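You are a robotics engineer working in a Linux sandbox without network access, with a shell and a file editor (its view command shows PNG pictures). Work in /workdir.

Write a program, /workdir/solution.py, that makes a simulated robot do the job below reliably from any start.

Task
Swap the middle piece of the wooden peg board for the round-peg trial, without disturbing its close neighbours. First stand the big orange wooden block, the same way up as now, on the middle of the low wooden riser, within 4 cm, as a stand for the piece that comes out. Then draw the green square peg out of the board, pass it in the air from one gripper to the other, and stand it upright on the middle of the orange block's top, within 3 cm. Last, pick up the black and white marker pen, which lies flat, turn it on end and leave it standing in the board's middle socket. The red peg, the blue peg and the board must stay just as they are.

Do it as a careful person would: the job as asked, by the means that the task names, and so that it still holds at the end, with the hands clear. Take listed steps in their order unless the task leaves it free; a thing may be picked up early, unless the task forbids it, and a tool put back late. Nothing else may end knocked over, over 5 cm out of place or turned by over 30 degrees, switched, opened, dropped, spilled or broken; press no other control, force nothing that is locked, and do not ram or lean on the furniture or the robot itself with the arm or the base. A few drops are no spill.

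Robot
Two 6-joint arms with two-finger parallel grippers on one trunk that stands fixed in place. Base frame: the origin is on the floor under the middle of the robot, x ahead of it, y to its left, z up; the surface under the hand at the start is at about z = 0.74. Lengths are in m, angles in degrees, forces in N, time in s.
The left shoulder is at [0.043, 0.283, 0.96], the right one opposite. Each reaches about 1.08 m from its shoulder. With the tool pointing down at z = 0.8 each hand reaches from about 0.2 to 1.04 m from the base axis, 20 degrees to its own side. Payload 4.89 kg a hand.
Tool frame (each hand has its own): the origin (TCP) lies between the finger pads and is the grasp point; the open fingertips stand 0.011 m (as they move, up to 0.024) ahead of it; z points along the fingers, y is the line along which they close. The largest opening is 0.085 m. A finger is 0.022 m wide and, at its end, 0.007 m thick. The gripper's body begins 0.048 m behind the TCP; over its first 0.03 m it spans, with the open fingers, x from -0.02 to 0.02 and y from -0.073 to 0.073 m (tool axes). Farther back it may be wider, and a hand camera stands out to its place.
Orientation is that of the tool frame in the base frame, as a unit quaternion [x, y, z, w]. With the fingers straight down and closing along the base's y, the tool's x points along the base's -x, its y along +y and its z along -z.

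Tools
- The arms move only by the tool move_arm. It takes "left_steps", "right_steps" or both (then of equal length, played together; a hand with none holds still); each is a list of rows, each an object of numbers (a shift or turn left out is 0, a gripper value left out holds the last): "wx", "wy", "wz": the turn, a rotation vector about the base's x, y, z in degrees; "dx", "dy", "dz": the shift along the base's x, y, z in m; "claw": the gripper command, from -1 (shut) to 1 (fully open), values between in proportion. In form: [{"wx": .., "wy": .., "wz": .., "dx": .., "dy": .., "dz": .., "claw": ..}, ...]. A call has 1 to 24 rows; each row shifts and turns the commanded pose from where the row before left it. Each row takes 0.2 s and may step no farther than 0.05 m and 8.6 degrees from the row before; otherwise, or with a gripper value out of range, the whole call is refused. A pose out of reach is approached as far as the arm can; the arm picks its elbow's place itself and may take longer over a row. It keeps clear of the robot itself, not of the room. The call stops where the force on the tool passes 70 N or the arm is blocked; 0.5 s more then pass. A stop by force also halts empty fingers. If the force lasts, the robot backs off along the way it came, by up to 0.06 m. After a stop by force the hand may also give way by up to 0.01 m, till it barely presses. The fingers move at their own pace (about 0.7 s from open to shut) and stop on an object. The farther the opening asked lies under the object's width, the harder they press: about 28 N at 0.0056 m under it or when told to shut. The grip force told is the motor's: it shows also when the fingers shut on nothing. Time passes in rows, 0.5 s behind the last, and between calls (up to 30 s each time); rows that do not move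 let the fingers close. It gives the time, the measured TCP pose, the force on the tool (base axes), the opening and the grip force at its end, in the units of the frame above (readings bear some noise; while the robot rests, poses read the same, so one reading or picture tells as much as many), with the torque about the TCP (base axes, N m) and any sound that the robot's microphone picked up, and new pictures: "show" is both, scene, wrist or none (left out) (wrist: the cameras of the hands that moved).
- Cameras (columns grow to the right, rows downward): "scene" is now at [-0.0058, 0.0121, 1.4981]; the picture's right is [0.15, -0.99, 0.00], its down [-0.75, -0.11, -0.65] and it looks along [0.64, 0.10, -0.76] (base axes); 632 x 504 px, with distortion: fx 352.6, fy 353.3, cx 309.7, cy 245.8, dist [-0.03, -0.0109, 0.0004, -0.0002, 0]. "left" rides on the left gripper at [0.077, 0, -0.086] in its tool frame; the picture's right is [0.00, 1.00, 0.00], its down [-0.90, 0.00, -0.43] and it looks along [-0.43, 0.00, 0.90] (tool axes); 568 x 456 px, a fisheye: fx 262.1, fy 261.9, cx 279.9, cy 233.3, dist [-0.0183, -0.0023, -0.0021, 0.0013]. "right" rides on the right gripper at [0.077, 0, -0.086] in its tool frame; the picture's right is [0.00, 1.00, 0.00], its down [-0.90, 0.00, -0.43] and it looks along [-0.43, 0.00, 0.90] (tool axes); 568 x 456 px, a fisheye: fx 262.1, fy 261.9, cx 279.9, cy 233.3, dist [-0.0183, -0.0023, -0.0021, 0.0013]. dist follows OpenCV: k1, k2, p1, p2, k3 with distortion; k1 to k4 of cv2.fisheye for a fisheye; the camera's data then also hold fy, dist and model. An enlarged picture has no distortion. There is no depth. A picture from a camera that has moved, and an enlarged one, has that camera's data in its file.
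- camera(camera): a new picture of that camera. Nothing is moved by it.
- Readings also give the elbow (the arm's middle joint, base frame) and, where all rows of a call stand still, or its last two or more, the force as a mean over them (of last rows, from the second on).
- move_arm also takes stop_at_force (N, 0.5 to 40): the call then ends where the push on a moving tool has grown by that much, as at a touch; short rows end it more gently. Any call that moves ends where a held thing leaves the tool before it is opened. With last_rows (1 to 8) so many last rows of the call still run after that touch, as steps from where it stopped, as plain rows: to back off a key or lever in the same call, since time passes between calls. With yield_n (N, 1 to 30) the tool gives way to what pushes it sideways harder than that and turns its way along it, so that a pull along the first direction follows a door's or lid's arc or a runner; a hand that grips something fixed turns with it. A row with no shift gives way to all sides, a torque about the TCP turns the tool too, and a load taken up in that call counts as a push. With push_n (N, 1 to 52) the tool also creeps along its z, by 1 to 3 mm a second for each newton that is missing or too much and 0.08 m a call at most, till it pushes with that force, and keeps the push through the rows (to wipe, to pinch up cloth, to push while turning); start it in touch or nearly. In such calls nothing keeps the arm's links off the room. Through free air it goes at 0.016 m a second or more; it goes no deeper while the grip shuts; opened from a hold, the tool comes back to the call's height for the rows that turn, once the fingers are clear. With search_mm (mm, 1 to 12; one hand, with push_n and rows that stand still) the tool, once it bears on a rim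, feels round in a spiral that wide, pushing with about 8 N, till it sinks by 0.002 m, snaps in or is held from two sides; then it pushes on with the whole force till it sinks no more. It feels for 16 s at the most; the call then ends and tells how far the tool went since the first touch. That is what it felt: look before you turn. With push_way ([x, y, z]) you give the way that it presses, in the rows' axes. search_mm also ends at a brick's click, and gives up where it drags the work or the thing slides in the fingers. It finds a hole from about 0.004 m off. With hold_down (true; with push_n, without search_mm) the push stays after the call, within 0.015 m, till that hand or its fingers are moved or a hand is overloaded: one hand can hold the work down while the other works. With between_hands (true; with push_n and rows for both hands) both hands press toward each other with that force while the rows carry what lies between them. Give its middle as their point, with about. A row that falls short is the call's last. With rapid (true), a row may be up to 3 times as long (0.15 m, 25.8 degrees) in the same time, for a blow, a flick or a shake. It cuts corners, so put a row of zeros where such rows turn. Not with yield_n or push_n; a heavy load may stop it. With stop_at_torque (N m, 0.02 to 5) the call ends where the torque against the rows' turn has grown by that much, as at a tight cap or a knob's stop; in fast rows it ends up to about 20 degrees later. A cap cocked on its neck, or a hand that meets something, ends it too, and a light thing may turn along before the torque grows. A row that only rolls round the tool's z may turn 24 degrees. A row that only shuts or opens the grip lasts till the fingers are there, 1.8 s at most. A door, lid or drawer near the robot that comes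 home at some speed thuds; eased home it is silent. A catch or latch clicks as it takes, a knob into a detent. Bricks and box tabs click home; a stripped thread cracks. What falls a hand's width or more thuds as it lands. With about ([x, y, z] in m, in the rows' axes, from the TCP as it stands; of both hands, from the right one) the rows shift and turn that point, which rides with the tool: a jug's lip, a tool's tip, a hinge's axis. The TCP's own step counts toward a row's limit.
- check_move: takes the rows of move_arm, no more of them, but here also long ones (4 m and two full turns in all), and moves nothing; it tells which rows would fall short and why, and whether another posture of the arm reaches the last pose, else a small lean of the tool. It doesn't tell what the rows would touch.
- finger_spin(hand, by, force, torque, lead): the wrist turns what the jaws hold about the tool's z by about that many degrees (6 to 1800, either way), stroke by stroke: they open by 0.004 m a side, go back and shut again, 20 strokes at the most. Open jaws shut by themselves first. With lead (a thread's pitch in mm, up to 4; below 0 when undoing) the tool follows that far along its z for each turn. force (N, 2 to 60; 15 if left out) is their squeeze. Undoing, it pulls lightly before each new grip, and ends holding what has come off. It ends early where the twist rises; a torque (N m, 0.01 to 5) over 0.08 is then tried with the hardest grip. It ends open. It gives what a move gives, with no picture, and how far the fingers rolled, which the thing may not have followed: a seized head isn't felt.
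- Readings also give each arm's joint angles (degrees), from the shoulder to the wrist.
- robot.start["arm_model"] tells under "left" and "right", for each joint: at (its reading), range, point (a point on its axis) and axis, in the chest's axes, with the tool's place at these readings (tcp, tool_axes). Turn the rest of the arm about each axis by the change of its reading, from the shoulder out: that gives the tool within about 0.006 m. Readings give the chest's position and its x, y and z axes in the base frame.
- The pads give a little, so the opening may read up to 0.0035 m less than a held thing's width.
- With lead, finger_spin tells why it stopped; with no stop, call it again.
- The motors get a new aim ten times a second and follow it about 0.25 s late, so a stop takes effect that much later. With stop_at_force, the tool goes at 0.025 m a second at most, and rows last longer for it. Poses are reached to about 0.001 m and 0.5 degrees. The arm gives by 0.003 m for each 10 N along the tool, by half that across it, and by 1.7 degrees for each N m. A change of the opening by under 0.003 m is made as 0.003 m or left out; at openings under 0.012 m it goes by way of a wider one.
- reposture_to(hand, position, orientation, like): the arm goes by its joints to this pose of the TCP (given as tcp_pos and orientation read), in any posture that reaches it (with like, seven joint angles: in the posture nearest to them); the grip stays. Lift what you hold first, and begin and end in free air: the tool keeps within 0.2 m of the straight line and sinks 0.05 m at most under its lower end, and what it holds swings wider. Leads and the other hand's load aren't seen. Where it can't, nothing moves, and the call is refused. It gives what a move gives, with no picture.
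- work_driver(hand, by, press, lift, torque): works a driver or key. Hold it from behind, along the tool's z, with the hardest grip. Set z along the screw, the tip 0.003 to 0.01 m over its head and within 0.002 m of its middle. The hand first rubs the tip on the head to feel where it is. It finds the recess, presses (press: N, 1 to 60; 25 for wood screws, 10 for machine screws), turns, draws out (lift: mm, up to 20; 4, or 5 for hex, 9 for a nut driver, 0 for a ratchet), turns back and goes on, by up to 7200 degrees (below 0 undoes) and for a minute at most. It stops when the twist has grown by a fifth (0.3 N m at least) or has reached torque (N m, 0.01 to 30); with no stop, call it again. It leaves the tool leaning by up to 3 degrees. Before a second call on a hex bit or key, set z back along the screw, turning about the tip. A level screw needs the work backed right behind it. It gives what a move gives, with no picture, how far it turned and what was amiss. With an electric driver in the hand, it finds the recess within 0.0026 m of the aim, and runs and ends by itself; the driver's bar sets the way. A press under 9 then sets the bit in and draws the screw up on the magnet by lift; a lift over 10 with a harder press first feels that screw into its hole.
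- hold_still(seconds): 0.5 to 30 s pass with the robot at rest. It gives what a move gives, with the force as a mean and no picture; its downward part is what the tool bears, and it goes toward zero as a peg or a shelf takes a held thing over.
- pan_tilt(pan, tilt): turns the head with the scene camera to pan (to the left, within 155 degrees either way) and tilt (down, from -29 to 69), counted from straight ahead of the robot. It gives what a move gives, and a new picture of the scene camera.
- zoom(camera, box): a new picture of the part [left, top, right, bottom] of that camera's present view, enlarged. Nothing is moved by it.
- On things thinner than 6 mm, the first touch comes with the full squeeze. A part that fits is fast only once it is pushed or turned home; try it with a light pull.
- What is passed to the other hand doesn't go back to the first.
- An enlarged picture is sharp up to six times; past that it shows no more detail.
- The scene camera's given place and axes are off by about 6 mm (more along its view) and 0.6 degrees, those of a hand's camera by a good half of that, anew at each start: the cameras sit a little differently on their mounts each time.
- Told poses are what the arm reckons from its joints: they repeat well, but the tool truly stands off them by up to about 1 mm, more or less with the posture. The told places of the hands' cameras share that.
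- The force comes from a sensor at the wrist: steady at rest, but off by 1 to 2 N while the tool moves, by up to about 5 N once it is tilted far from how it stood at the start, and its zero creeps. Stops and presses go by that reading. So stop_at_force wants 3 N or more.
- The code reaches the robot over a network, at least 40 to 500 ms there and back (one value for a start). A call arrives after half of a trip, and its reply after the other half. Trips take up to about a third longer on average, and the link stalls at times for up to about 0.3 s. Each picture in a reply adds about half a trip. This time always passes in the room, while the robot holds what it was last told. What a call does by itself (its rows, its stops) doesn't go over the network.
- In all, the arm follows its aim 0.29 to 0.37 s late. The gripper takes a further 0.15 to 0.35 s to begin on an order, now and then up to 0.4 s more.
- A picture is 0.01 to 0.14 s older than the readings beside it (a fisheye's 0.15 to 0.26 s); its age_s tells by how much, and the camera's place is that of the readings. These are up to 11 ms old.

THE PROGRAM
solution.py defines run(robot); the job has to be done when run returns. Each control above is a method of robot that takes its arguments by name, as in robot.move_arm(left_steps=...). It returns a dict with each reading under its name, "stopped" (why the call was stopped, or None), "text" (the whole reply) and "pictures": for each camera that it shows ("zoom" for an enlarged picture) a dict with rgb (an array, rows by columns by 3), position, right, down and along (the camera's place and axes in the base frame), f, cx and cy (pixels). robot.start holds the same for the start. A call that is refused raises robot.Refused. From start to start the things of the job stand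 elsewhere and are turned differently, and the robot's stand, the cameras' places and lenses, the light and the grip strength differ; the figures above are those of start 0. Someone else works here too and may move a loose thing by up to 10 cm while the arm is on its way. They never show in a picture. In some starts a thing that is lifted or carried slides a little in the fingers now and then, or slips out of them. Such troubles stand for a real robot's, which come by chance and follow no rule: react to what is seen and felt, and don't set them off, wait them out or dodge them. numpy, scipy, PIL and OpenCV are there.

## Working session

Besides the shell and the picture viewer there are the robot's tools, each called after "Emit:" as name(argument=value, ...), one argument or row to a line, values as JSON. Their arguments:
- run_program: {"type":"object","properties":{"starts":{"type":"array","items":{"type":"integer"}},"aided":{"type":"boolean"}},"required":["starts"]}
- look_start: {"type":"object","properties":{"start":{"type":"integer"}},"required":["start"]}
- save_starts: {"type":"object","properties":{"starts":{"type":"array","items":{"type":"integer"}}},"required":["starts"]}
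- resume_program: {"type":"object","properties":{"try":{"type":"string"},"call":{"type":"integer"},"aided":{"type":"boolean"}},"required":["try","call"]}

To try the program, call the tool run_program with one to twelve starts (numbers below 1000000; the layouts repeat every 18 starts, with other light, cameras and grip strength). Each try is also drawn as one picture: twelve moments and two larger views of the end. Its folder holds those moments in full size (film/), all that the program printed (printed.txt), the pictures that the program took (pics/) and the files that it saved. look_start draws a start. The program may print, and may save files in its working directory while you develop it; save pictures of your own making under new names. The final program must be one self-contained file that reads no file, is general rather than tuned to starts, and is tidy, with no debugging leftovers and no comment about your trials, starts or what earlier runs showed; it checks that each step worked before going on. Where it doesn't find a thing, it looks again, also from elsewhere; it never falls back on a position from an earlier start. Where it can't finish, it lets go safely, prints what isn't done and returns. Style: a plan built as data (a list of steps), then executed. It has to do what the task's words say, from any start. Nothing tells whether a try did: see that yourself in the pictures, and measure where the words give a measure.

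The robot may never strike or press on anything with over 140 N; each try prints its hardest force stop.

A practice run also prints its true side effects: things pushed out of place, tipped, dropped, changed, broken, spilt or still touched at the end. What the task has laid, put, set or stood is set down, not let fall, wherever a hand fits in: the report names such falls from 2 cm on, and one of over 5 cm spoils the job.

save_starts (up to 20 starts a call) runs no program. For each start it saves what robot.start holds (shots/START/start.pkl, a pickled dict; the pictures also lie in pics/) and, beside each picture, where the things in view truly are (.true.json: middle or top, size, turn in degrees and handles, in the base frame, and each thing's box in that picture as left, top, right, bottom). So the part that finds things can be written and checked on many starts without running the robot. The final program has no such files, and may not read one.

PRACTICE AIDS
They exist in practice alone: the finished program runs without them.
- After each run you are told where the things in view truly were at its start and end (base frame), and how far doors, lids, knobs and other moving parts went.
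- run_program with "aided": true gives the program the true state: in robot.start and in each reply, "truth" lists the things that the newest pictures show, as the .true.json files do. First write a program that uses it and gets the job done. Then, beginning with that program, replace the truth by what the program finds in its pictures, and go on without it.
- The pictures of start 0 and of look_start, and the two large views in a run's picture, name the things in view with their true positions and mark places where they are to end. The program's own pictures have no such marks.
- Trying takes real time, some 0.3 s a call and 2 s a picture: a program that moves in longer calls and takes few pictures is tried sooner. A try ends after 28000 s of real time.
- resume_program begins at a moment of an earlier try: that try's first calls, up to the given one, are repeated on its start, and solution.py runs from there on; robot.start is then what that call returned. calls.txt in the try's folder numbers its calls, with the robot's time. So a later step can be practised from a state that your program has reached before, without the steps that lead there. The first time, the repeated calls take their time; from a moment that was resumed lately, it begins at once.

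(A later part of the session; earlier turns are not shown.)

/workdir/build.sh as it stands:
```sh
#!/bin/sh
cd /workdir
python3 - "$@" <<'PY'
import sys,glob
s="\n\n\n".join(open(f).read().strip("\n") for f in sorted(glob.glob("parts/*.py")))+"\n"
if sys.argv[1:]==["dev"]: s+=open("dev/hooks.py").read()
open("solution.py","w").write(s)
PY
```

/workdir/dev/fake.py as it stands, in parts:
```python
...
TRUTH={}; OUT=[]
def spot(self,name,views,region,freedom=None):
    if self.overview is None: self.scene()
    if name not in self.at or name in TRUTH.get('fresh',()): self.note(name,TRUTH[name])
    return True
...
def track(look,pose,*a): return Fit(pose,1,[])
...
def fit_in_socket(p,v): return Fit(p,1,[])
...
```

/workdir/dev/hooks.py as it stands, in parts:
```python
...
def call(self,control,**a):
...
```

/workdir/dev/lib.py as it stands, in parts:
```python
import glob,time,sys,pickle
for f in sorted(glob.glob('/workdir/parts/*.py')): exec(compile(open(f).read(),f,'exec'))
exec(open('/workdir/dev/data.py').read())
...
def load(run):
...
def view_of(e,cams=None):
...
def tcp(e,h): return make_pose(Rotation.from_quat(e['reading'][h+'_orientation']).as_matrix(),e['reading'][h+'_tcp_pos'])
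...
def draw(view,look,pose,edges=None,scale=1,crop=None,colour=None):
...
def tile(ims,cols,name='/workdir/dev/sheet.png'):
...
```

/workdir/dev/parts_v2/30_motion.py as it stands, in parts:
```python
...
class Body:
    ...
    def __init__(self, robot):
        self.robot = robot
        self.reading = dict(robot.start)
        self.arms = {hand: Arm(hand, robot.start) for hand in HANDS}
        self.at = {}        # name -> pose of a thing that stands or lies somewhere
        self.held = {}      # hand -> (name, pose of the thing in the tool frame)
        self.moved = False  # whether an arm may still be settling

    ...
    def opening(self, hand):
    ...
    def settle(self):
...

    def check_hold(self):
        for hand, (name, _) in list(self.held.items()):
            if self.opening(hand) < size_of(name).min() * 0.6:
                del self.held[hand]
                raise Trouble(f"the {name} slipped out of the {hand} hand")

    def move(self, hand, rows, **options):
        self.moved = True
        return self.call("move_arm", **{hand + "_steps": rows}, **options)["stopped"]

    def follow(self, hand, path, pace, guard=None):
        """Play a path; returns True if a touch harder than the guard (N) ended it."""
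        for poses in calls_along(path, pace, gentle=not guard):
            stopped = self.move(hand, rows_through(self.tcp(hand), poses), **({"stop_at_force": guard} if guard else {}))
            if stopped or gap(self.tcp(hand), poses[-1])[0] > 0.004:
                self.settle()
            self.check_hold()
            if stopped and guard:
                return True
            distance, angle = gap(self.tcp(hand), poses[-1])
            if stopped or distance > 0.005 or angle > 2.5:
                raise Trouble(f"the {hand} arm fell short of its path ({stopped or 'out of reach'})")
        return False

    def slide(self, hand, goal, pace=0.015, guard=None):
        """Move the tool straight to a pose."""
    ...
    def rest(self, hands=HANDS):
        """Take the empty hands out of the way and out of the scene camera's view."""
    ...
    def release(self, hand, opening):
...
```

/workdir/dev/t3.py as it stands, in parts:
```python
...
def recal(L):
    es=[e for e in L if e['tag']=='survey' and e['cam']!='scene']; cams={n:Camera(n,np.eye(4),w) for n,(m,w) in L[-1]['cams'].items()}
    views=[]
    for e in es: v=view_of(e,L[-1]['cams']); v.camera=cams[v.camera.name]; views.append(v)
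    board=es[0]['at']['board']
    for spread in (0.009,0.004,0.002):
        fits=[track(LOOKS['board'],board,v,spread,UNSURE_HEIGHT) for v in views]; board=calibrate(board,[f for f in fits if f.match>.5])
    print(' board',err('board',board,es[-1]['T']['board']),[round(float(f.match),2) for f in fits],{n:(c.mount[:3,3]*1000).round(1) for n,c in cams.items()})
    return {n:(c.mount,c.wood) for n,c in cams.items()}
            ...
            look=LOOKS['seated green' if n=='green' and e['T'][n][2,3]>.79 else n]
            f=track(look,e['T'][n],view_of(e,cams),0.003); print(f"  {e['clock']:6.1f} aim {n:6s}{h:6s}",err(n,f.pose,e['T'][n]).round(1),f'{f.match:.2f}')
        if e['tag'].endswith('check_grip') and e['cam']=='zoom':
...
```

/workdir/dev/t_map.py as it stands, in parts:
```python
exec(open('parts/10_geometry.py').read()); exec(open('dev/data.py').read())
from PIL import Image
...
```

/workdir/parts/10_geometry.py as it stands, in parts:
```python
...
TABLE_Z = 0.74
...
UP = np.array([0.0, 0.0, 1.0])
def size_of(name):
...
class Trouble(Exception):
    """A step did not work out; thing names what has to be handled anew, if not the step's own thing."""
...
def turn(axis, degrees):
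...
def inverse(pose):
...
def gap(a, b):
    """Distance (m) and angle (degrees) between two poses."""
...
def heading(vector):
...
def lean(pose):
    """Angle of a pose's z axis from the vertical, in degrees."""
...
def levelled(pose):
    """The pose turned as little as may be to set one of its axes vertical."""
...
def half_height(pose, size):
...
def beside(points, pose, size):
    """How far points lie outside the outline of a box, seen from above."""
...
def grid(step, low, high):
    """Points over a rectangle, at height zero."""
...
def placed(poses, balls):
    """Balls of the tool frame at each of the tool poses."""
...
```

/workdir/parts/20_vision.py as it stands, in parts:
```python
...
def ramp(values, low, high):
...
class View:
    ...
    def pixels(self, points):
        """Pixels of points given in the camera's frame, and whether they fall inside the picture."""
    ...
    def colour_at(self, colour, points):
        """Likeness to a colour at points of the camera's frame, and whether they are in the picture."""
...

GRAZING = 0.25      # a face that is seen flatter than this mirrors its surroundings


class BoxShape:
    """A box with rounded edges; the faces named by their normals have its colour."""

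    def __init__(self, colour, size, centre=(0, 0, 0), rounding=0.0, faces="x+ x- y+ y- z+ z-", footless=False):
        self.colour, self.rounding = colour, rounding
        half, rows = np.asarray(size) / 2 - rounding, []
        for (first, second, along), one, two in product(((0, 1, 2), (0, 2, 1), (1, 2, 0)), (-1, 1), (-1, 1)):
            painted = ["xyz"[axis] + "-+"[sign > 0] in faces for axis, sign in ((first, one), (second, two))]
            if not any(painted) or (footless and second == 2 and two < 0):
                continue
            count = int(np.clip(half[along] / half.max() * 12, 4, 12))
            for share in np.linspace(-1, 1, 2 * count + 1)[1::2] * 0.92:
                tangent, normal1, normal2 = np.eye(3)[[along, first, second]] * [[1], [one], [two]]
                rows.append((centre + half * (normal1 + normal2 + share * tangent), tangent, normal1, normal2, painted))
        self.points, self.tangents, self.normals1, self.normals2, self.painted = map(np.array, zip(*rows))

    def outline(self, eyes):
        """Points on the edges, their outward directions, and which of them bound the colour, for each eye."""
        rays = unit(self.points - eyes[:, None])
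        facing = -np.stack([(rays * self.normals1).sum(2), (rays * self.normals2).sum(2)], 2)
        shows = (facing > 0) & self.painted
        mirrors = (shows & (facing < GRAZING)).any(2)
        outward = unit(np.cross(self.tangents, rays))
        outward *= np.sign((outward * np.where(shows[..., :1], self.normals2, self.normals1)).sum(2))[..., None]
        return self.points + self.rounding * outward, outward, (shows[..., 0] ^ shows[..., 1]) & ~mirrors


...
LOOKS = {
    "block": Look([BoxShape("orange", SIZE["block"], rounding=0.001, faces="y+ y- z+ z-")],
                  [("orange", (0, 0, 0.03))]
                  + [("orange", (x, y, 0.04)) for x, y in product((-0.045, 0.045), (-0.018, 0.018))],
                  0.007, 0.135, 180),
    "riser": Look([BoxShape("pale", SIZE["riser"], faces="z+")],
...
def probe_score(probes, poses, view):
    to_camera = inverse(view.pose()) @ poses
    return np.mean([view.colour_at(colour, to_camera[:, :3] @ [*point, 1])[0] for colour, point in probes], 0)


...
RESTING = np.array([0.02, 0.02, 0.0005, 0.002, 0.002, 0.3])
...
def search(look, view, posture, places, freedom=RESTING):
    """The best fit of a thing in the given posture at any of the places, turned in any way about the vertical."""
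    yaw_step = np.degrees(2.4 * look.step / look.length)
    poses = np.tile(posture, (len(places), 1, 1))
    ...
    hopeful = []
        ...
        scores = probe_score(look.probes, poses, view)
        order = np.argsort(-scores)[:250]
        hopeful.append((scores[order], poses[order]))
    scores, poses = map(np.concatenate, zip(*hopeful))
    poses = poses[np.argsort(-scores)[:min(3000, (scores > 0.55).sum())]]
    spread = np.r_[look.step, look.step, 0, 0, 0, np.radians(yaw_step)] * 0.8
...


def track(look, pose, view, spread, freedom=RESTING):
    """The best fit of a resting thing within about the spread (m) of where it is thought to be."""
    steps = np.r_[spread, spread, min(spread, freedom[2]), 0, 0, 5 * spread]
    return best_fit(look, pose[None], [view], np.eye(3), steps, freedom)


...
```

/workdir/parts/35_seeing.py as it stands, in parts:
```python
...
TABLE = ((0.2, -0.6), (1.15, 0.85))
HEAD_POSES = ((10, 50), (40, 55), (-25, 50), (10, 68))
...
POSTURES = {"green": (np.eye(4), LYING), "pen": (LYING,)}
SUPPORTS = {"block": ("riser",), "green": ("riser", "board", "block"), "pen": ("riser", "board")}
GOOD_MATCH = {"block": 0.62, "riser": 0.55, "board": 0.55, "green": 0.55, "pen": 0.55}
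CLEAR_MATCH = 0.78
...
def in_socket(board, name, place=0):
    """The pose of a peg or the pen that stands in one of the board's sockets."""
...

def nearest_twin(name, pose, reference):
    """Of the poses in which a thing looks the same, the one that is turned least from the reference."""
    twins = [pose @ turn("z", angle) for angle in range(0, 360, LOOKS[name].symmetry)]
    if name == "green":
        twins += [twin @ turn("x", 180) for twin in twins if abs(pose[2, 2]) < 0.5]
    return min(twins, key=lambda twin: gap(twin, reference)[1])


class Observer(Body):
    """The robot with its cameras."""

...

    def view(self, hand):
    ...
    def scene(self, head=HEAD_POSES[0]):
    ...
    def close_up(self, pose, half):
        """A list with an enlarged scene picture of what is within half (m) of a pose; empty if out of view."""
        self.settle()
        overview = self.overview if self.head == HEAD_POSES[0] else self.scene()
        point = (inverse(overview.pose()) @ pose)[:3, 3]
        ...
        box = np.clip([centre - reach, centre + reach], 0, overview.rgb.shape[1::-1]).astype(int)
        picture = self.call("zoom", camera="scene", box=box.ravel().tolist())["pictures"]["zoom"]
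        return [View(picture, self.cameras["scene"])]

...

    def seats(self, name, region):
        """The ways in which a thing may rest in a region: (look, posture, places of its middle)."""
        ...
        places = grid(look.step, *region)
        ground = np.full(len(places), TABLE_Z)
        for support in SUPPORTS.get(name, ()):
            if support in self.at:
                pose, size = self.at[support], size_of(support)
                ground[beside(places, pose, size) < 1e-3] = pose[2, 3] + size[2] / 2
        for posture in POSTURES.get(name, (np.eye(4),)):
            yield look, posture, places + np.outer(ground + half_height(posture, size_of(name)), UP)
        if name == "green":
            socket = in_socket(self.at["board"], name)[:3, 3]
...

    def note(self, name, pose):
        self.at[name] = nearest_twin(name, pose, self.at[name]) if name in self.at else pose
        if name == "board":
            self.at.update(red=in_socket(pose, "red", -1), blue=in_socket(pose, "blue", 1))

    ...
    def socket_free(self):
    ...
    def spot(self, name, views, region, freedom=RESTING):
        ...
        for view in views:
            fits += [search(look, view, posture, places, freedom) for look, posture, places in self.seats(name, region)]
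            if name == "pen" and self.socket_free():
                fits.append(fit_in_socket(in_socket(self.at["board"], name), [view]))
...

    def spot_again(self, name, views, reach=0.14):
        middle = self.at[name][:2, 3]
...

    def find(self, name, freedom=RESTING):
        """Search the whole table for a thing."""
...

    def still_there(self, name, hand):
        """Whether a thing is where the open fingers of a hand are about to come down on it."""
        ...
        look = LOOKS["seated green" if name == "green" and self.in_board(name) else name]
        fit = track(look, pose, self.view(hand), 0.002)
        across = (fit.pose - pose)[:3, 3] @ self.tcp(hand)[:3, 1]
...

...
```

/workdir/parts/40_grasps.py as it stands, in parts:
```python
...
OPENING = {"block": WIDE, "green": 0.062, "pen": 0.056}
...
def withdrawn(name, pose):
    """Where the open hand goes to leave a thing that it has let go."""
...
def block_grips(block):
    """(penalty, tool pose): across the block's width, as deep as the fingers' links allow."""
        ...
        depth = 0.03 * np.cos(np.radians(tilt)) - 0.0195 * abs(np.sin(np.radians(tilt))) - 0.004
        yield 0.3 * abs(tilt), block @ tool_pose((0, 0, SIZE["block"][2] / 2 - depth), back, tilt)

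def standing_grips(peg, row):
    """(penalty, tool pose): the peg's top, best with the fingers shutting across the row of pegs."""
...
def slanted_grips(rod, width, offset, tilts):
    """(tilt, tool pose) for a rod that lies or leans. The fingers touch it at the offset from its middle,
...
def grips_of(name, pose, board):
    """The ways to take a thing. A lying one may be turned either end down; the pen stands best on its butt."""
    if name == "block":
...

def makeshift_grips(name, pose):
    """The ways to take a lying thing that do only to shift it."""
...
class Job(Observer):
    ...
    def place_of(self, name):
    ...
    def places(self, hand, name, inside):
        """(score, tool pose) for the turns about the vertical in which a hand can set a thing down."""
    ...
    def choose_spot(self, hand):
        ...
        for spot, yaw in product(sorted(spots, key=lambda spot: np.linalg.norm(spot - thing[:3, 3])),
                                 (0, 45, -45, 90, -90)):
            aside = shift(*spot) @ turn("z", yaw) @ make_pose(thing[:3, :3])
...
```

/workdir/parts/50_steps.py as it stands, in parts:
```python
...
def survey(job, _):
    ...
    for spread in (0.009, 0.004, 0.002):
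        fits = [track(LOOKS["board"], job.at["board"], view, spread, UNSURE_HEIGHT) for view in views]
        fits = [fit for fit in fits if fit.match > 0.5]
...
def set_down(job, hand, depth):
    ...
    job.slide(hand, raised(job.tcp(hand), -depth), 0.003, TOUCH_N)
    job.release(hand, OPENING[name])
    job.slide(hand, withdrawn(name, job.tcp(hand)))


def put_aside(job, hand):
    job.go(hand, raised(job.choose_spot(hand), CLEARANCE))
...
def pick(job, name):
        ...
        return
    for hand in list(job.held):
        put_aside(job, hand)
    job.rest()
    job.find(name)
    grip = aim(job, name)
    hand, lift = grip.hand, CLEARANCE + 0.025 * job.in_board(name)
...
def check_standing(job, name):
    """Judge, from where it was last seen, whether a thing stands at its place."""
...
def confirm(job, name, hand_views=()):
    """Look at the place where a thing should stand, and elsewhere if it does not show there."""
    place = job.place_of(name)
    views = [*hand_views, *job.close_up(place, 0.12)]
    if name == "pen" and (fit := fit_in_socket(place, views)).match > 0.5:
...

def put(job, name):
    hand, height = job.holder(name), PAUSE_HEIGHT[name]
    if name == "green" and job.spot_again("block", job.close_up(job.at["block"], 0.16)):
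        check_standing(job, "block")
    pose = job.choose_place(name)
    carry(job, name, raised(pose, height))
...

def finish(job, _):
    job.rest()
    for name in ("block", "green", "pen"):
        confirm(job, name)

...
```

View /workdir/dev/sheet.png

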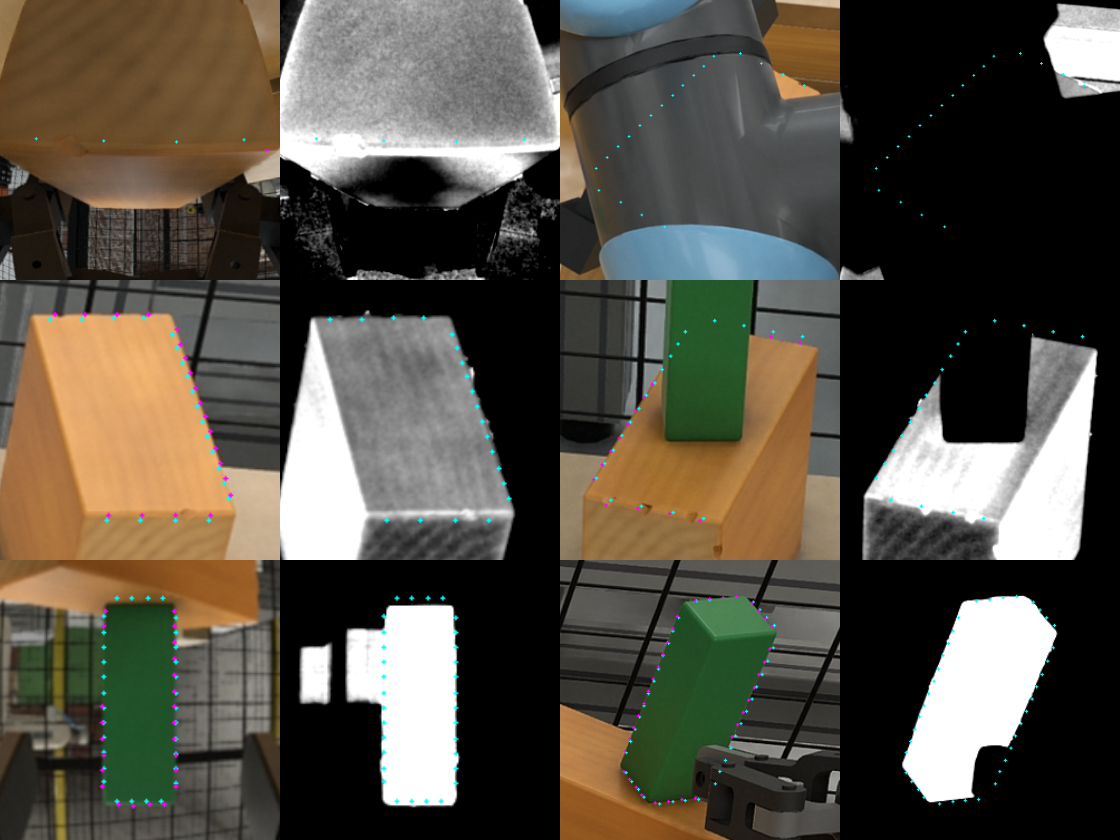

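```bash
cd /workdir && cat > dev/ed.py <<'PY'
def sub(f,a,b,n=1):
    s=open(f).read(); assert s.count(a)==n,(f,a,s.count(a)); open(f,'w').write(s.replace(a,b))
def between(f,a,b,new):
    s=open(f).read(); i=s.index(a); j=s.index(b,i); open(f,'w').write(s[:i]+new+s[j:])
P,V,M,S,G,T=['/workdir/parts/'+n+'.py' for n in('10_geometry','20_vision','30_motion','35_seeing','40_grasps','50_steps')]
PY
python3 - <<'PY'
exec(open('dev/ed.py').read())
sub(V,'''    return np.mean([view.colour_at(colour, to_camera[:, :3] @ [*point, 1])[0] for colour, point in probes], 0)''',
'''    likeness = [view.colour_at(colour, to_camera[:, :3] @ [*point, 1])[0] for colour, point in probes]
    return np.mean(ramp(np.array(likeness), 0, 0.6), 0)''')
sub(V,'order = np.argsort(-scores)[:250]','order = np.argsort(-scores)[:400]')
sub(V,'[:min(3000, (scores > 0.55).sum())]','[:min(5000, (scores > 0.6).sum())]')
sub(V,'def track(look, pose, view, spread','def track(look, pose, views, spread')
sub(V,'best_fit(look, pose[None], [view], np.eye(3), steps','best_fit(look, pose[None], views, np.eye(3), steps')
sub(T,'track(LOOKS["board"], job.at["board"], view,','track(LOOKS["board"], job.at["board"], [view],')
sub(S,'track(look, pose, self.view(hand), 0.002)','track(look, pose, [self.view(hand)], 0.002)')
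between(S,'def nearest_twin','class Observer','''def nearest_twin(name, pose, last):
    """Of the poses in which a thing looks the same, the likeliest after the one it last had."""
    if name == "green" and lean(pose) > 45:     # a peg that topples leaves its foot behind
        behind = last @ [0, 0, -0.25, 1]
        if pose[:2, 2] @ (pose[:2, 3] - behind[:2]) < 0:
            pose = pose @ turn("x", 180)
    twins = [pose @ turn("z", angle) for angle in range(0, 360, LOOKS[name].symmetry)]
    return min(twins, key=lambda twin: gap(twin, last)[1])


''')
between(S,'        ground = np.full(len(places), TABLE_Z)','        if name == "green":\n            socket','''        ground = np.full(len(places), TABLE_Z)
        for support in SUPPORTS.get(name, ()):
            if support in self.at:
                pose, size = self.at[support], size_of(support)
                ground[beside(places, pose, size) < 1e-3] = pose[2, 3] + size[2] / 2
        for posture, level in product(POSTURES.get(name, (np.eye(4),)), np.unique(ground)):
            yield look, posture, places[ground == level] + UP * (level + half_height(posture, size_of(name)))
''')
sub(S,'''        self.at[name] = nearest_twin(name, pose, self.at[name]) if name in self.at else pose
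''','''        self.at[name] = nearest_twin(name, pose, self.at.get(name, self.lost.get(name, pose)))
''')
sub(S,'''    def still_there''','''    def shows(self, name, views):
        """Whether a thing shows where it was set down; its pose is refined if so."""
        if not views:
            return False
        fit = (fit_in_socket(in_socket(self.at["board"], name), views) if name == "pen"
               else track(LOOKS[name], self.at[name], views, 0.003))
        if fit.match > 0.45:
            self.note(name, fit.pose)
        return fit.match > 0.45

    def still_there''')
sub(M,'''        self.moved = False  #''','''        self.lost = {}      # name -> pose in which a thing slipped out of the fingers
        self.moved = False  #''')
between(M,'    def check_hold','    def move(','''    def check_hold(self, earlier=()):
        """Notice a lost load; earlier tells where a moving hand was a moment ago."""
        for hand, (name, inside) in list(self.held.items()):
            if self.opening(hand) < size_of(name).min() * 0.6:
                del self.held[hand]
                self.lost[name] = dict(earlier).get(hand, self.tcp(hand)) @ inside
                raise Trouble(f"the {name} slipped out of the {hand} hand")

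''')
sub(M,'''            if stopped or gap(self.tcp(hand), poses[-1])[0] > 0.004:
                self.settle()
            self.check_hold()
''','''            reached = np.argmin([gap(self.tcp(hand), pose)[0] for pose in poses])
            if stopped or gap(self.tcp(hand), poses[-1])[0] > 0.004:
                self.call("hold_still", seconds=0.5)
            self.check_hold({hand: poses[max(reached - 4, 0)]})
''')
sub(G,'yield 0.3 * abs(tilt), block @','yield 0.3 * abs(tilt) + 8 * (tilt > 0), block @')
between(G,'    """The ways to take a thing. A lying','def makeshift_grips','''    """The ways to take a thing. The pen may be turned either end down, but stands best on its butt."""
    if name == "block":
        return list(block_grips(pose))
    if name == "green" and lean(pose) < 20:
        near_board = gap(pose, board)[0] < 0.08
        return list(standing_grips(pose, board[:3, 0] * near_board))
    ways = [(0, 0, 0.018)] if name == "green" else [(0, 0, 0.003), (9, 0, 0.018), (8, 180, 0.003), (17, 180, 0.018)]
    return [(penalty + 0.6 * (45 - tilt) + 30 * abs(grip[2, 1]), grip) for penalty, flip, offset in ways
            for tilt, grip in slanted_grips(pose @ turn("x", flip), size_of(name)[0], offset, (45, 35, 25))]


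''')
sub(G,'(0, 45, -45, 90, -90)):','(0, 45, -45, 90, -90, 135, -135, 180)):')
between(T,'    place = job.place_of(name)\n    views = [*hand_views','def put(','''    if not job.shows(name, [*hand_views, *job.close_up(job.place_of(name), 0.12)]):
        job.placed.discard(name)
        job.rest()
        job.find(name)
    check_standing(job, name)


''')
sub(T,'''    if name == "green" and job.spot_again("block", job.close_up(job.at["block"], 0.16)):
        check_standing(job, "block")
''','''    if name == "green":
        views = job.close_up(job.at["block"], 0.16)
        if not job.shows("block", views) and job.spot_again("block", views):
            check_standing(job, "block")
''')
sub(T,'''    job.release(hand, OPENING[name])
    job.slide(hand, withdrawn(name, job.tcp(hand)), 0.01)
''','''    job.release(hand, OPENING[name])
    job.at[name] = levelled(job.at[name])
    job.at[name][2, 3] = job.place_of(name)[2, 3]
    job.slide(hand, withdrawn(name, job.tcp(hand)), 0.01)
''')
sub(T,'''    for hand in list(job.held):
        put_aside(job, hand)
    job.rest()
    job.find(name)
''','''    if name == "block" and "green" in job.placed:
        pick(job, "green")
        job.placed.discard("green")
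    for hand in list(job.held):
        put_aside(job, hand)
    job.rest()
    job.find(name)
''')
sub(T,'''    for name in ("block", "green", "pen"):
        confirm(job, name)''','''    for name in ("green", "block", "pen"):
        confirm(job, name)''')
PY
sed -i 's/,v,spread,UNSURE_HEIGHT)/,[v],spread,UNSURE_HEIGHT)/; s/,view_of(e,cams),0.003)/,[view_of(e,cams)],0.003)/' dev/t3.py
cat > dev/t8.py <<'PY'
# replay the searches of logged runs
exec(open('/workdir/dev/lib.py').read())
class O(Observer):
    def __init__(s,e): s.at=dict(e['at']); s.lost={}; s.held={}
for run in sys.argv[1:]:
    L=load(run); out=[]; n0=0
    for k,e in enumerate(L):
        if e['cam']=='scene' and not e['held'] and 'board' in e['at'] and e['clock']>60 and e['tag'].endswith('find') and e['reading']['left_tcp_pos'][2]>1.05 and e['reading']['right_tcp_pos'][2]>1.05 and abs(heading(e['pic']['along'])-10)<3 and e['pic']['along'][2]>-.85:
            n0+=1
            if n0>6: break
            for n in ('block','green','pen'):
                o=O(e); o.at.pop(n,None); t=time.time()
                fits=[]; _b=best_fit
                def best_fit(*a,**k): f=_b(*a,**k); fits.append(f); return f
                ok=o.spot(n,[view_of(e)],TABLE); best_fit=_b
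                fs=sorted(fits,key=lambda f:-f.merit)
                d=np.linalg.norm(o.at[n][:3,3]-e['R'][n]['centre'])*1000 if ok else -1
                out.append(f"{n[0]}{d:.0f}({fs[0].merit:.1f}/{fs[1].merit if len(fs)>1 else 0:.1f})" if fs else n[0]+'-')
            out.append(f'{time.time()-t:.0f}s|')
    print(run,' '.join(out),flush=True)
PY
python3 dev/t8.py 008_start8 008_start13 008_start9 008_start10 008_start11 008_start12 007_start1 007_start3 007_start4
```

```text
008_start8 b4(1.5/0.0) g2(2.0/1.5) p3(1.8/0.7) 6s| b6(1.2/0.0) g2(2.0/1.5) p3(1.8/0.7) 6s| b139(1.4/1.4) g2(2.0/1.5) p3(1.8/0.8) 5s| b83(1.0/0.7) g3(1.9/1.8) p3(1.8/0.8) 6s| b83(1.0/0.8) g3(1.9/1.8) p4(1.8/0.8) 5s| b72(1.0/0.9) g3(1.9/1.8) p4(1.6/1.3) 5s|
008_start13 b0(1.5/0.0) g1(2.0/1.5) p3(1.7/0.7) 6s| b2(1.3/1.1) g1(2.0/1.5) p3(1.7/0.7) 6s| b2(1.3/1.1) g1(2.0/1.5) p3(1.7/0.7) 6s| b2(1.3/1.1) g1(1.8/1.3) p3(1.7/0.8) 7s| b2(1.3/1.1) g1(1.9/1.1) p3(1.7/0.9) 6s| b-1(0.8/0.8) g10(1.9/1.5) p3(1.7/0.8) 7s|
008_start9 b3(1.5/0.0) g2(2.0/1.3) p1(1.6/0.7) 6s| b2(1.7/0.7) g1(2.0/1.3) p1(1.6/0.8) 5s| b2(1.6/0.7) g2(1.9/1.6) p1(1.6/0.8) 5s| b2(1.6/0.7) g3(1.9/1.7) p1(1.6/0.8) 5s|
008_start10 b1(1.5/0.0) g1(2.0/1.4) p1(1.8/0.7) 4s| b5(1.4/1.2) g1(2.0/1.4) p1(1.8/0.8) 5s| b74(0.9/0.7) g5(2.0/1.7) p1(1.8/0.8) 6s|
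008_start11 b1(1.5/0.0) g1(2.0/1.4) p1(1.8/0.7) 5s| b2(1.4/1.2) g1(2.0/1.4) p1(1.8/0.8) 6s| b-1(0.8/0.7) g3(2.0/1.7) p1(1.8/0.9) 5s|
008_start12 b2(1.4/0.0) g1(2.0/1.4) p2(1.4/0.5) 5s| b3(1.5/0.8) g1(2.0/1.4) p2(1.5/0.8) 7s| b3(1.4/0.8) g2(1.9/1.6) p2(1.5/0.8) 7s|
007_start1 b1(1.5/0.0) g2(1.9/1.4) p1(1.5/0.8) 6s| b4(1.7/0.9) g2(1.9/1.4) p1(1.5/0.8) 6s| b4(1.5/0.9) g4(1.9/1.6) p1(1.5/1.0) 5s|
007_start3 b3(1.4/0.0) g2(2.0/1.4) p6(1.6/0.6) 6s| b4(1.5/1.3) g2(2.0/1.4) p6(1.6/0.7) 6s| b4(1.6/1.4) g2(2.0/1.4) p6(1.6/0.7) 6s| b4(1.5/1.4) g3(1.9/1.6) p6(1.6/0.7) 7s| b3(1.3/0.7) g4(1.9/1.6) p6(1.6/0.7) 8s| b4(1.3/0.7) g4(1.9/1.6) p6(1.6/0.7) 6s|
007_start4 b2(1.6/0.0) g2(2.0/1.4) p2(1.5/0.6) 4s| b7(1.5/1.1) g2(1.9/1.4) p2(1.5/0.9) 5s| b8(1.2/1.0) g8(1.8/1.5) p2(1.5/0.9) 6s| b8(1.2/1.0) g8(1.9/1.4) p1(1.6/0.9) 6s|
```

```bash
cd /workdir && python3 - <<'PY'
exec(open('dev/ed.py').read())
sub(T,'''    if name == "block" and "green" in job.placed:
        pick(job, "green")
        job.placed.discard("green")
''','')
sub(T,'''def finish(job, _):
    job.rest()
    for name in ("green", "block", "pen"):''','''def finish(job, _):
    """The peg, standing at its height over the riser, also vouches for the block under it."""
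    job.rest()
    for name in ("green", "pen"):''')
sub(V,'''GRAZING = 0.25      # a face that is seen flatter than this mirrors its surroundings


''','')
sub(V,'''    """A box with rounded edges; the faces named by their normals have its colour."""

    def __init__(self, colour, size, centre=(0, 0, 0), rounding=0.0, faces="x+ x- y+ y- z+ z-", footless=False):
        self.colour, self.rounding = colour, rounding
''','''    """A box with rounded edges; the faces named by their normals have its colour.

    A face that is seen flatter than the gloss mirrors its surroundings instead."""

    def __init__(self, colour, size, centre=(0, 0, 0), rounding=0.0, faces="x+ x- y+ y- z+ z-", footless=False,
                 gloss=0.25):
        self.colour, self.rounding, self.gloss = colour, rounding, gloss
''')
sub(V,'facing < GRAZING','facing < self.gloss')
sub(V,'faces="y+ y- z+ z-")]','faces="y+ y- z+ z-", gloss=0.08)]')
between(S,'    def seats(self','    def note(','''    def seats(self, name, region, eye):
        """The ways in which a thing may rest in a region, in sight of an eye: (look, posture, places of its middle)."""
        look, size = LOOKS[name], size_of(name)
        places = grid(look.step, *region) + TABLE_Z * UP
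        for support in SUPPORTS.get(name, ()):
            if support in self.at:
                pose, outline = self.at[support], size_of(support)
                top = pose[2, 3] + outline[2] / 2
                away = beside(places, pose, outline)
                sighted = places + (eye - places) * (top - places[:, 2:]) / (eye[2] - places[:, 2:])
                hidden = (beside(sighted, pose, outline) < 1e-3) & (support == "riser")
                places[away < 1e-3, 2] = top
                places = places[(away < 1e-3) | ((away > size.min() / 2 - look.step) & ~hidden)]
        for posture, level in product(POSTURES.get(name, (np.eye(4),)), np.unique(places[:, 2])):
            yield look, posture, places[places[:, 2] == level] + UP * half_height(posture, size)
        if name == "green":
            socket = in_socket(self.at["board"], name)[:3, 3]
            yield LOOKS["seated green"], np.eye(4), socket + grid(0.005, (-0.01, -0.01), (0.011, 0.011))

''')
sub(S,'''            fits += [search(look, view, posture, places, freedom) for look, posture, places in self.seats(name, region)]
''','''            seats = self.seats(name, region, view.pose()[:3, 3])
            fits += [search(look, view, posture, places, freedom) for look, posture, places in seats]
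''')
PY
python3 dev/t8.py 008_start8 008_start13 008_start10 007_start3 007_start4; python3 dev/t3.py 008_start8 008_start13 008_start9 008_start10 008_start11 008_start12| grep -E 'start|block' | cut -c1-110
```

```text
008_start8 b4(1.4/0.0) g2(2.0/1.5) p3(1.8/0.7) 8s| b103(1.3/0.0) g2(2.0/1.5) p3(1.8/0.7) 7s| b5(1.5/0.8) g2(2.0/1.5) p3(1.8/0.8) 7s| b5(1.3/0.7) g3(1.9/1.8) p3(1.8/0.8) 7s| b5(1.3/0.8) g3(1.9/1.8) p4(1.8/0.8) 7s| b5(1.3/0.8) g3(1.9/1.8) p4(1.6/1.3) 7s|
008_start13 b0(1.5/0.0) g1(2.0/1.5) p3(1.7/0.7) 6s| b2(1.5/0.8) g1(2.0/1.5) p3(1.7/0.7) 5s| b2(1.5/0.8) g1(2.0/1.5) p3(1.7/0.7) 6s| b2(1.5/0.8) g1(1.8/1.3) p3(1.7/0.8) 7s| b2(1.5/0.8) g1(1.9/1.1) p3(1.7/0.9) 7s| b4(1.2/0.8) g10(1.9/1.5) p3(1.7/0.8) 7s|
008_start10 b1(1.5/0.0) g1(2.0/1.4) p1(1.8/0.7) 6s| b5(1.6/0.7) g1(2.0/1.4) p1(1.8/0.8) 6s| b4(1.3/0.7) g5(2.0/1.7) p1(1.8/0.8) 6s|
007_start3 b3(1.4/0.0) g2(2.0/1.4) p6(1.6/0.6) 6s| b4(1.5/0.8) g2(2.0/1.4) p6(1.6/0.7) 6s| b4(1.6/0.7) g2(2.0/1.4) p6(1.6/0.7) 6s| b4(1.5/0.7) g3(1.9/1.6) p6(1.6/0.7) 7s| b3(1.3/0.7) g4(1.9/1.6) p6(1.6/0.7) 7s| b4(1.3/0.7) g4(1.9/1.6) p6(1.6/0.7) 7s|
007_start4 b2(1.6/0.0) g2(2.0/1.4) p2(1.5/0.6) 5s| b7(1.5/0.8) g2(1.9/1.4) p2(1.5/0.9) 5s| b8(1.2/1.0) g8(1.8/1.5) p2(1.5/0.9) 6s| b8(1.2/0.9) g8(1.9/1.4) p1(1.6/0.9) 5s|
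008_start8
   109.7 aim block left   [ 0.7  0.5 -0.5 -0.2] 0.88
   125.7 held block left   [-1.1 -0.1 -2.4] lean 0.4 true 0 m 0.47
   134.7 held block left   [ 2.   1.2 -0.4] lean 2.3 true 1 m 0.65
   163.6 aim block left   [-0.3  0.7  0.3 -0. ] 1.00
   168.9 aim block left   [-0.4  0.9  0.3 -0.1] 1.00
   185.4 held block left   [0.1 1.8 0.7] lean 0.3 true 0 m 0.36
   197.7 held block left   [-0.8  1.9 -0.2] lean 1.2 true 1 m 0.52
   851.5 held block left   [-7.5  2.3  1.5] lean 0.8 true 0 m 0.46
   861.3 held block left   [-0.4  2.2 -2. ] lean 0.8 true 0 m 0.69
   870.1 held block left   [ 1.2  2.5 -2.5] lean 2.5 true 2 m 0.71
   878.7 held block left   [ 2.7  2.5 -3.1] lean 1.5 true 1 m 0.69
   887.5 held block left   [ 2.7  2.9 -3.1] lean 0.3 true 1 m 0.64
008_start13
    96.5 aim block right  [-0.3 -1.2 -0.1 -0.2] 1.00
   104.8 aim block right  [-0.3 -1.5  0.6 -0.2] 0.91
   110.9 aim block right  [-0.2 -0.5  0.  -0.2] 1.00
   124.2 held block right  [-1.2 -0.5  0.3] lean 0.6 true 0 m 0.50
   131.3 held block right  [ 2.6 -3.1  0.3] lean 0.1 true 0 m 0.29
   138.1 held block right  [ 3.4 -0.1  0.7] lean 0.8 true 1 m 0.51
   679.8 held block right  [-15.6  -2.6   2.7] lean 3.9 true 0 m 0.30
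   826.9 held block right  [-0.  -0.2  0.7] lean 0.6 true 0 m 0.52
   834.8 held block right  [-7.2  1.   4. ] lean 3.6 true 0 m 0.15
008_start9
   105.5 aim block right  [ 0.7  0.9  0.1 -0.2] 0.96
   120.3 held block right  [ 0.2  0.1 -0.3] lean 0.4 true 0 m 0.73
   133.7 held block right  [ 1.1  0.3 -0.4] lean 0.4 true 0 m 0.65
008_start10
    96.6 aim block right  [-0.1  0.2 -0.1 -0.4] 0.99
   109.5 held block right  [-0.  -0.3 -1.2] lean 0.2 true 0 m 0.58
   116.3 held block right  [-0.2  0.4 -0.1] lean 1.2 true 0 m 0.52
   123.0 held block right  [-1.9  0.1  0.5] lean 1.6 true 0 m 0.52
008_start11
    93.1 aim block right  [-0.3 -0.9 -0.3 -0.4] 1.00
   106.0 held block right  [ 0.2 -0.8 -0.5] lean 0.5 true 0 m 0.54
   111.3 held block right  [ 0.2 -0.8 -0.6] lean 0.9 true 0 m 0.50
   121.2 held block right  [ 0.1 -0.8  0.1] lean 0.9 true 1 m 0.60
008_start12
   104.8 aim block left   [ 0.4 -1.5 -0.2 -0.2] 0.99
   119.7 held block left   [-0.7 -0.3  1.6] lean 0.8 true 0 m 0.54
   126.6 held block left   [ 0.3 -0.6 -0.8] lean 1.2 true 0 m 0.49
   138.3 held block left   [ 1.  -1.9 -0.9] lean 0.1 true 0 m 0.66
```

```bash
cd /workdir && cat > dev/t9.py <<'PY'
exec(open('/workdir/dev/lib.py').read())
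class O(Observer):
    def __init__(s,e): s.at=dict(e['at']); s.lost={}; s.held={}
L=load('008_start8'); e=[e for e in L if e['cam']=='scene' and 141<e['clock']<160][0]
o=O(e); o.at.pop('block',None); v=view_of(e); print(e['R']['block'])
for look,posture,places in o.seats('block',TABLE,v.pose()[:3,3]):
    f=search(look,v,posture,places); print(places[0],len(places), f and (f.pose[:3,3],f.match,f.merit))
    if f: g=f
t=track(look,e['T']['block'],[v],0.003); print(t.match,t.merit)
o.spot('block',[v],TABLE)
tile([draw(v,look,o.at['block'],scale=4,crop=400),draw(v,look,e['T']['block'],scale=4,crop=400),draw(v,look,e['T']['block'],scale=4,crop=400,colour='orange')],3)
PY
python3 dev/t9.py
```

```text
{'name': 'wooden block', 'centre': [0.726, 0.061, 0.786], 'size': [0.135, 0.055, 0.093], 'yaw': 97.0, 'tilt': 0, 'foot_top_z': [0.74, 0.833]}
[ 0.2  -0.6   0.79] 25088 (array([0.63, 0.1 , 0.79]), np.float64(0.7612528711557388), np.float64(1.3017396360635756))
[ 0.88 -0.14  0.86] 2380 None
0.8704735658441981 1.2344860853627324
```

View /workdir/dev/sheet.png

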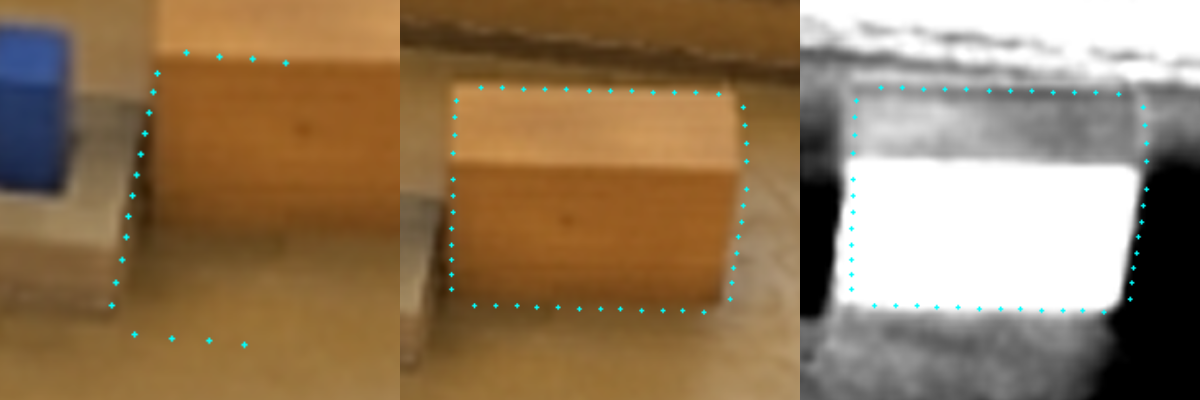

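```bash
cd /workdir && python3 - <<'PY'
exec(open('dev/ed.py').read())
sub(V,'gloss=0.08','gloss=0')
between(S,'    def spot(self','    def spot_again','''    def sighting(self, name, view, region, freedom):
        """The best fit of a resting thing in one picture, or None if there is no good one."""
        seats = self.seats(name, region, view.pose()[:3, 3])
        fits = [search(look, view, posture, places, freedom) for look, posture, places in seats]
        if name == "pen" and self.socket_free():
            fits.append(fit_in_socket(in_socket(self.at["board"], name), [view]))
        fits = [fit for fit in fits if fit and fit.merit > fit.match >= GOOD_MATCH[name]]
        return max(fits, key=lambda fit: fit.merit, default=None)

    def spot(self, name, views, region, freedom=RESTING):
        """Search pictures for a resting thing in a region until one shows it clearly; True if it is there."""
        fits = []
        for view in views:
            fit = self.sighting(name, view, region, freedom)
            if fit and view is self.overview:
                for closer in self.close_up(fit.pose, 0.07 + 0.7 * size_of(name).max()):
                    fit = self.sighting(name, closer, region, freedom)
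            if fit:
                fits.append(fit)
                if fit.match >= CLEAR_MATCH:
                    break
        if fits:
            self.note(name, max(fits, key=lambda fit: fit.merit).pose)
        return bool(fits)

''')
between(S,'        overview = self.overview if','        picture = self.call("zoom"','''        point = (inverse(self.overview.pose()) @ pose)[:3, 3]
        centre, seen = self.overview.pixels(point)
        if not seen:
            if self.head == HEAD_POSES[0]:
                return []
            self.scene()
            return self.close_up(pose, half)
        reach = half * self.overview.lens["f"] / point[2] * np.array([1.2, 1.0])
        box = np.clip([centre - reach, centre + reach], 0, self.overview.rgb.shape[1::-1]).astype(int)
''')
PY
sed -i 's/    def __init__(s,e): s.at=dict(e\[.at.\]); s.lost={}; s.held={}/    def __init__(s,e): s.at=dict(e["at"]); s.lost={}; s.held={}; s.overview=None/' dev/t8.py dev/t9.py
python3 dev/t8.py 008_start8 008_start13 007_start4;  python3 dev/fake.py 0 | cut -c1-200; ./build.sh dev
```

```text
008_start8 b4(1.4/0.0) g2(2.0/1.5) p3(1.8/0.7) 7s| b6(1.2/0.0) g2(2.0/1.5) p3(1.8/0.7) 7s| b5(1.5/0.8) g2(2.0/1.5) p3(1.8/0.8) 7s| b5(1.3/0.7) g3(1.9/1.8) p3(1.8/0.8) 8s| b5(1.3/0.8) g3(1.9/1.8) p4(1.8/0.8) 8s| b5(1.3/0.8) g3(1.9/1.8) p4(1.6/1.3) 8s|
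008_start13 b0(1.5/0.0) g1(2.0/1.5) p3(1.7/0.7) 5s| b4(1.5/0.8) g1(2.0/1.5) p3(1.7/0.7) 6s| b4(1.5/0.8) g1(2.0/1.5) p3(1.7/0.7) 6s| b4(1.5/0.8) g1(1.8/1.3) p3(1.7/0.8) 7s| b4(1.5/0.8) g1(1.9/1.1) p3(1.7/0.9) 6s| b3(1.2/0.8) g10(1.9/1.5) p3(1.7/0.8) 6s|
007_start4 b2(1.6/0.0) g2(2.0/1.4) p2(1.5/0.6) 5s| b7(1.5/0.7) g2(1.9/1.4) p2(1.5/0.9) 5s| b8(1.2/0.7) g8(1.8/1.5) p2(1.5/0.9) 5s| b8(1.3/0.7) g8(1.9/1.4) p1(1.6/0.9) 6s|
== 0 The job is done.
    g:bR [-52.  -0.] sl29 2s | p:bR [-70.  -0.] sl51 0s | g:gR [-90. -12.] sl50 1s | m:rR [ 20. -12.] sl35 [0.56 0.2 ] 0s | p:gL [-50.  65.] sl52 0s | g:pL [-84. -45.] sl32 1s | p:pL [-90.  45.] sl36 
```

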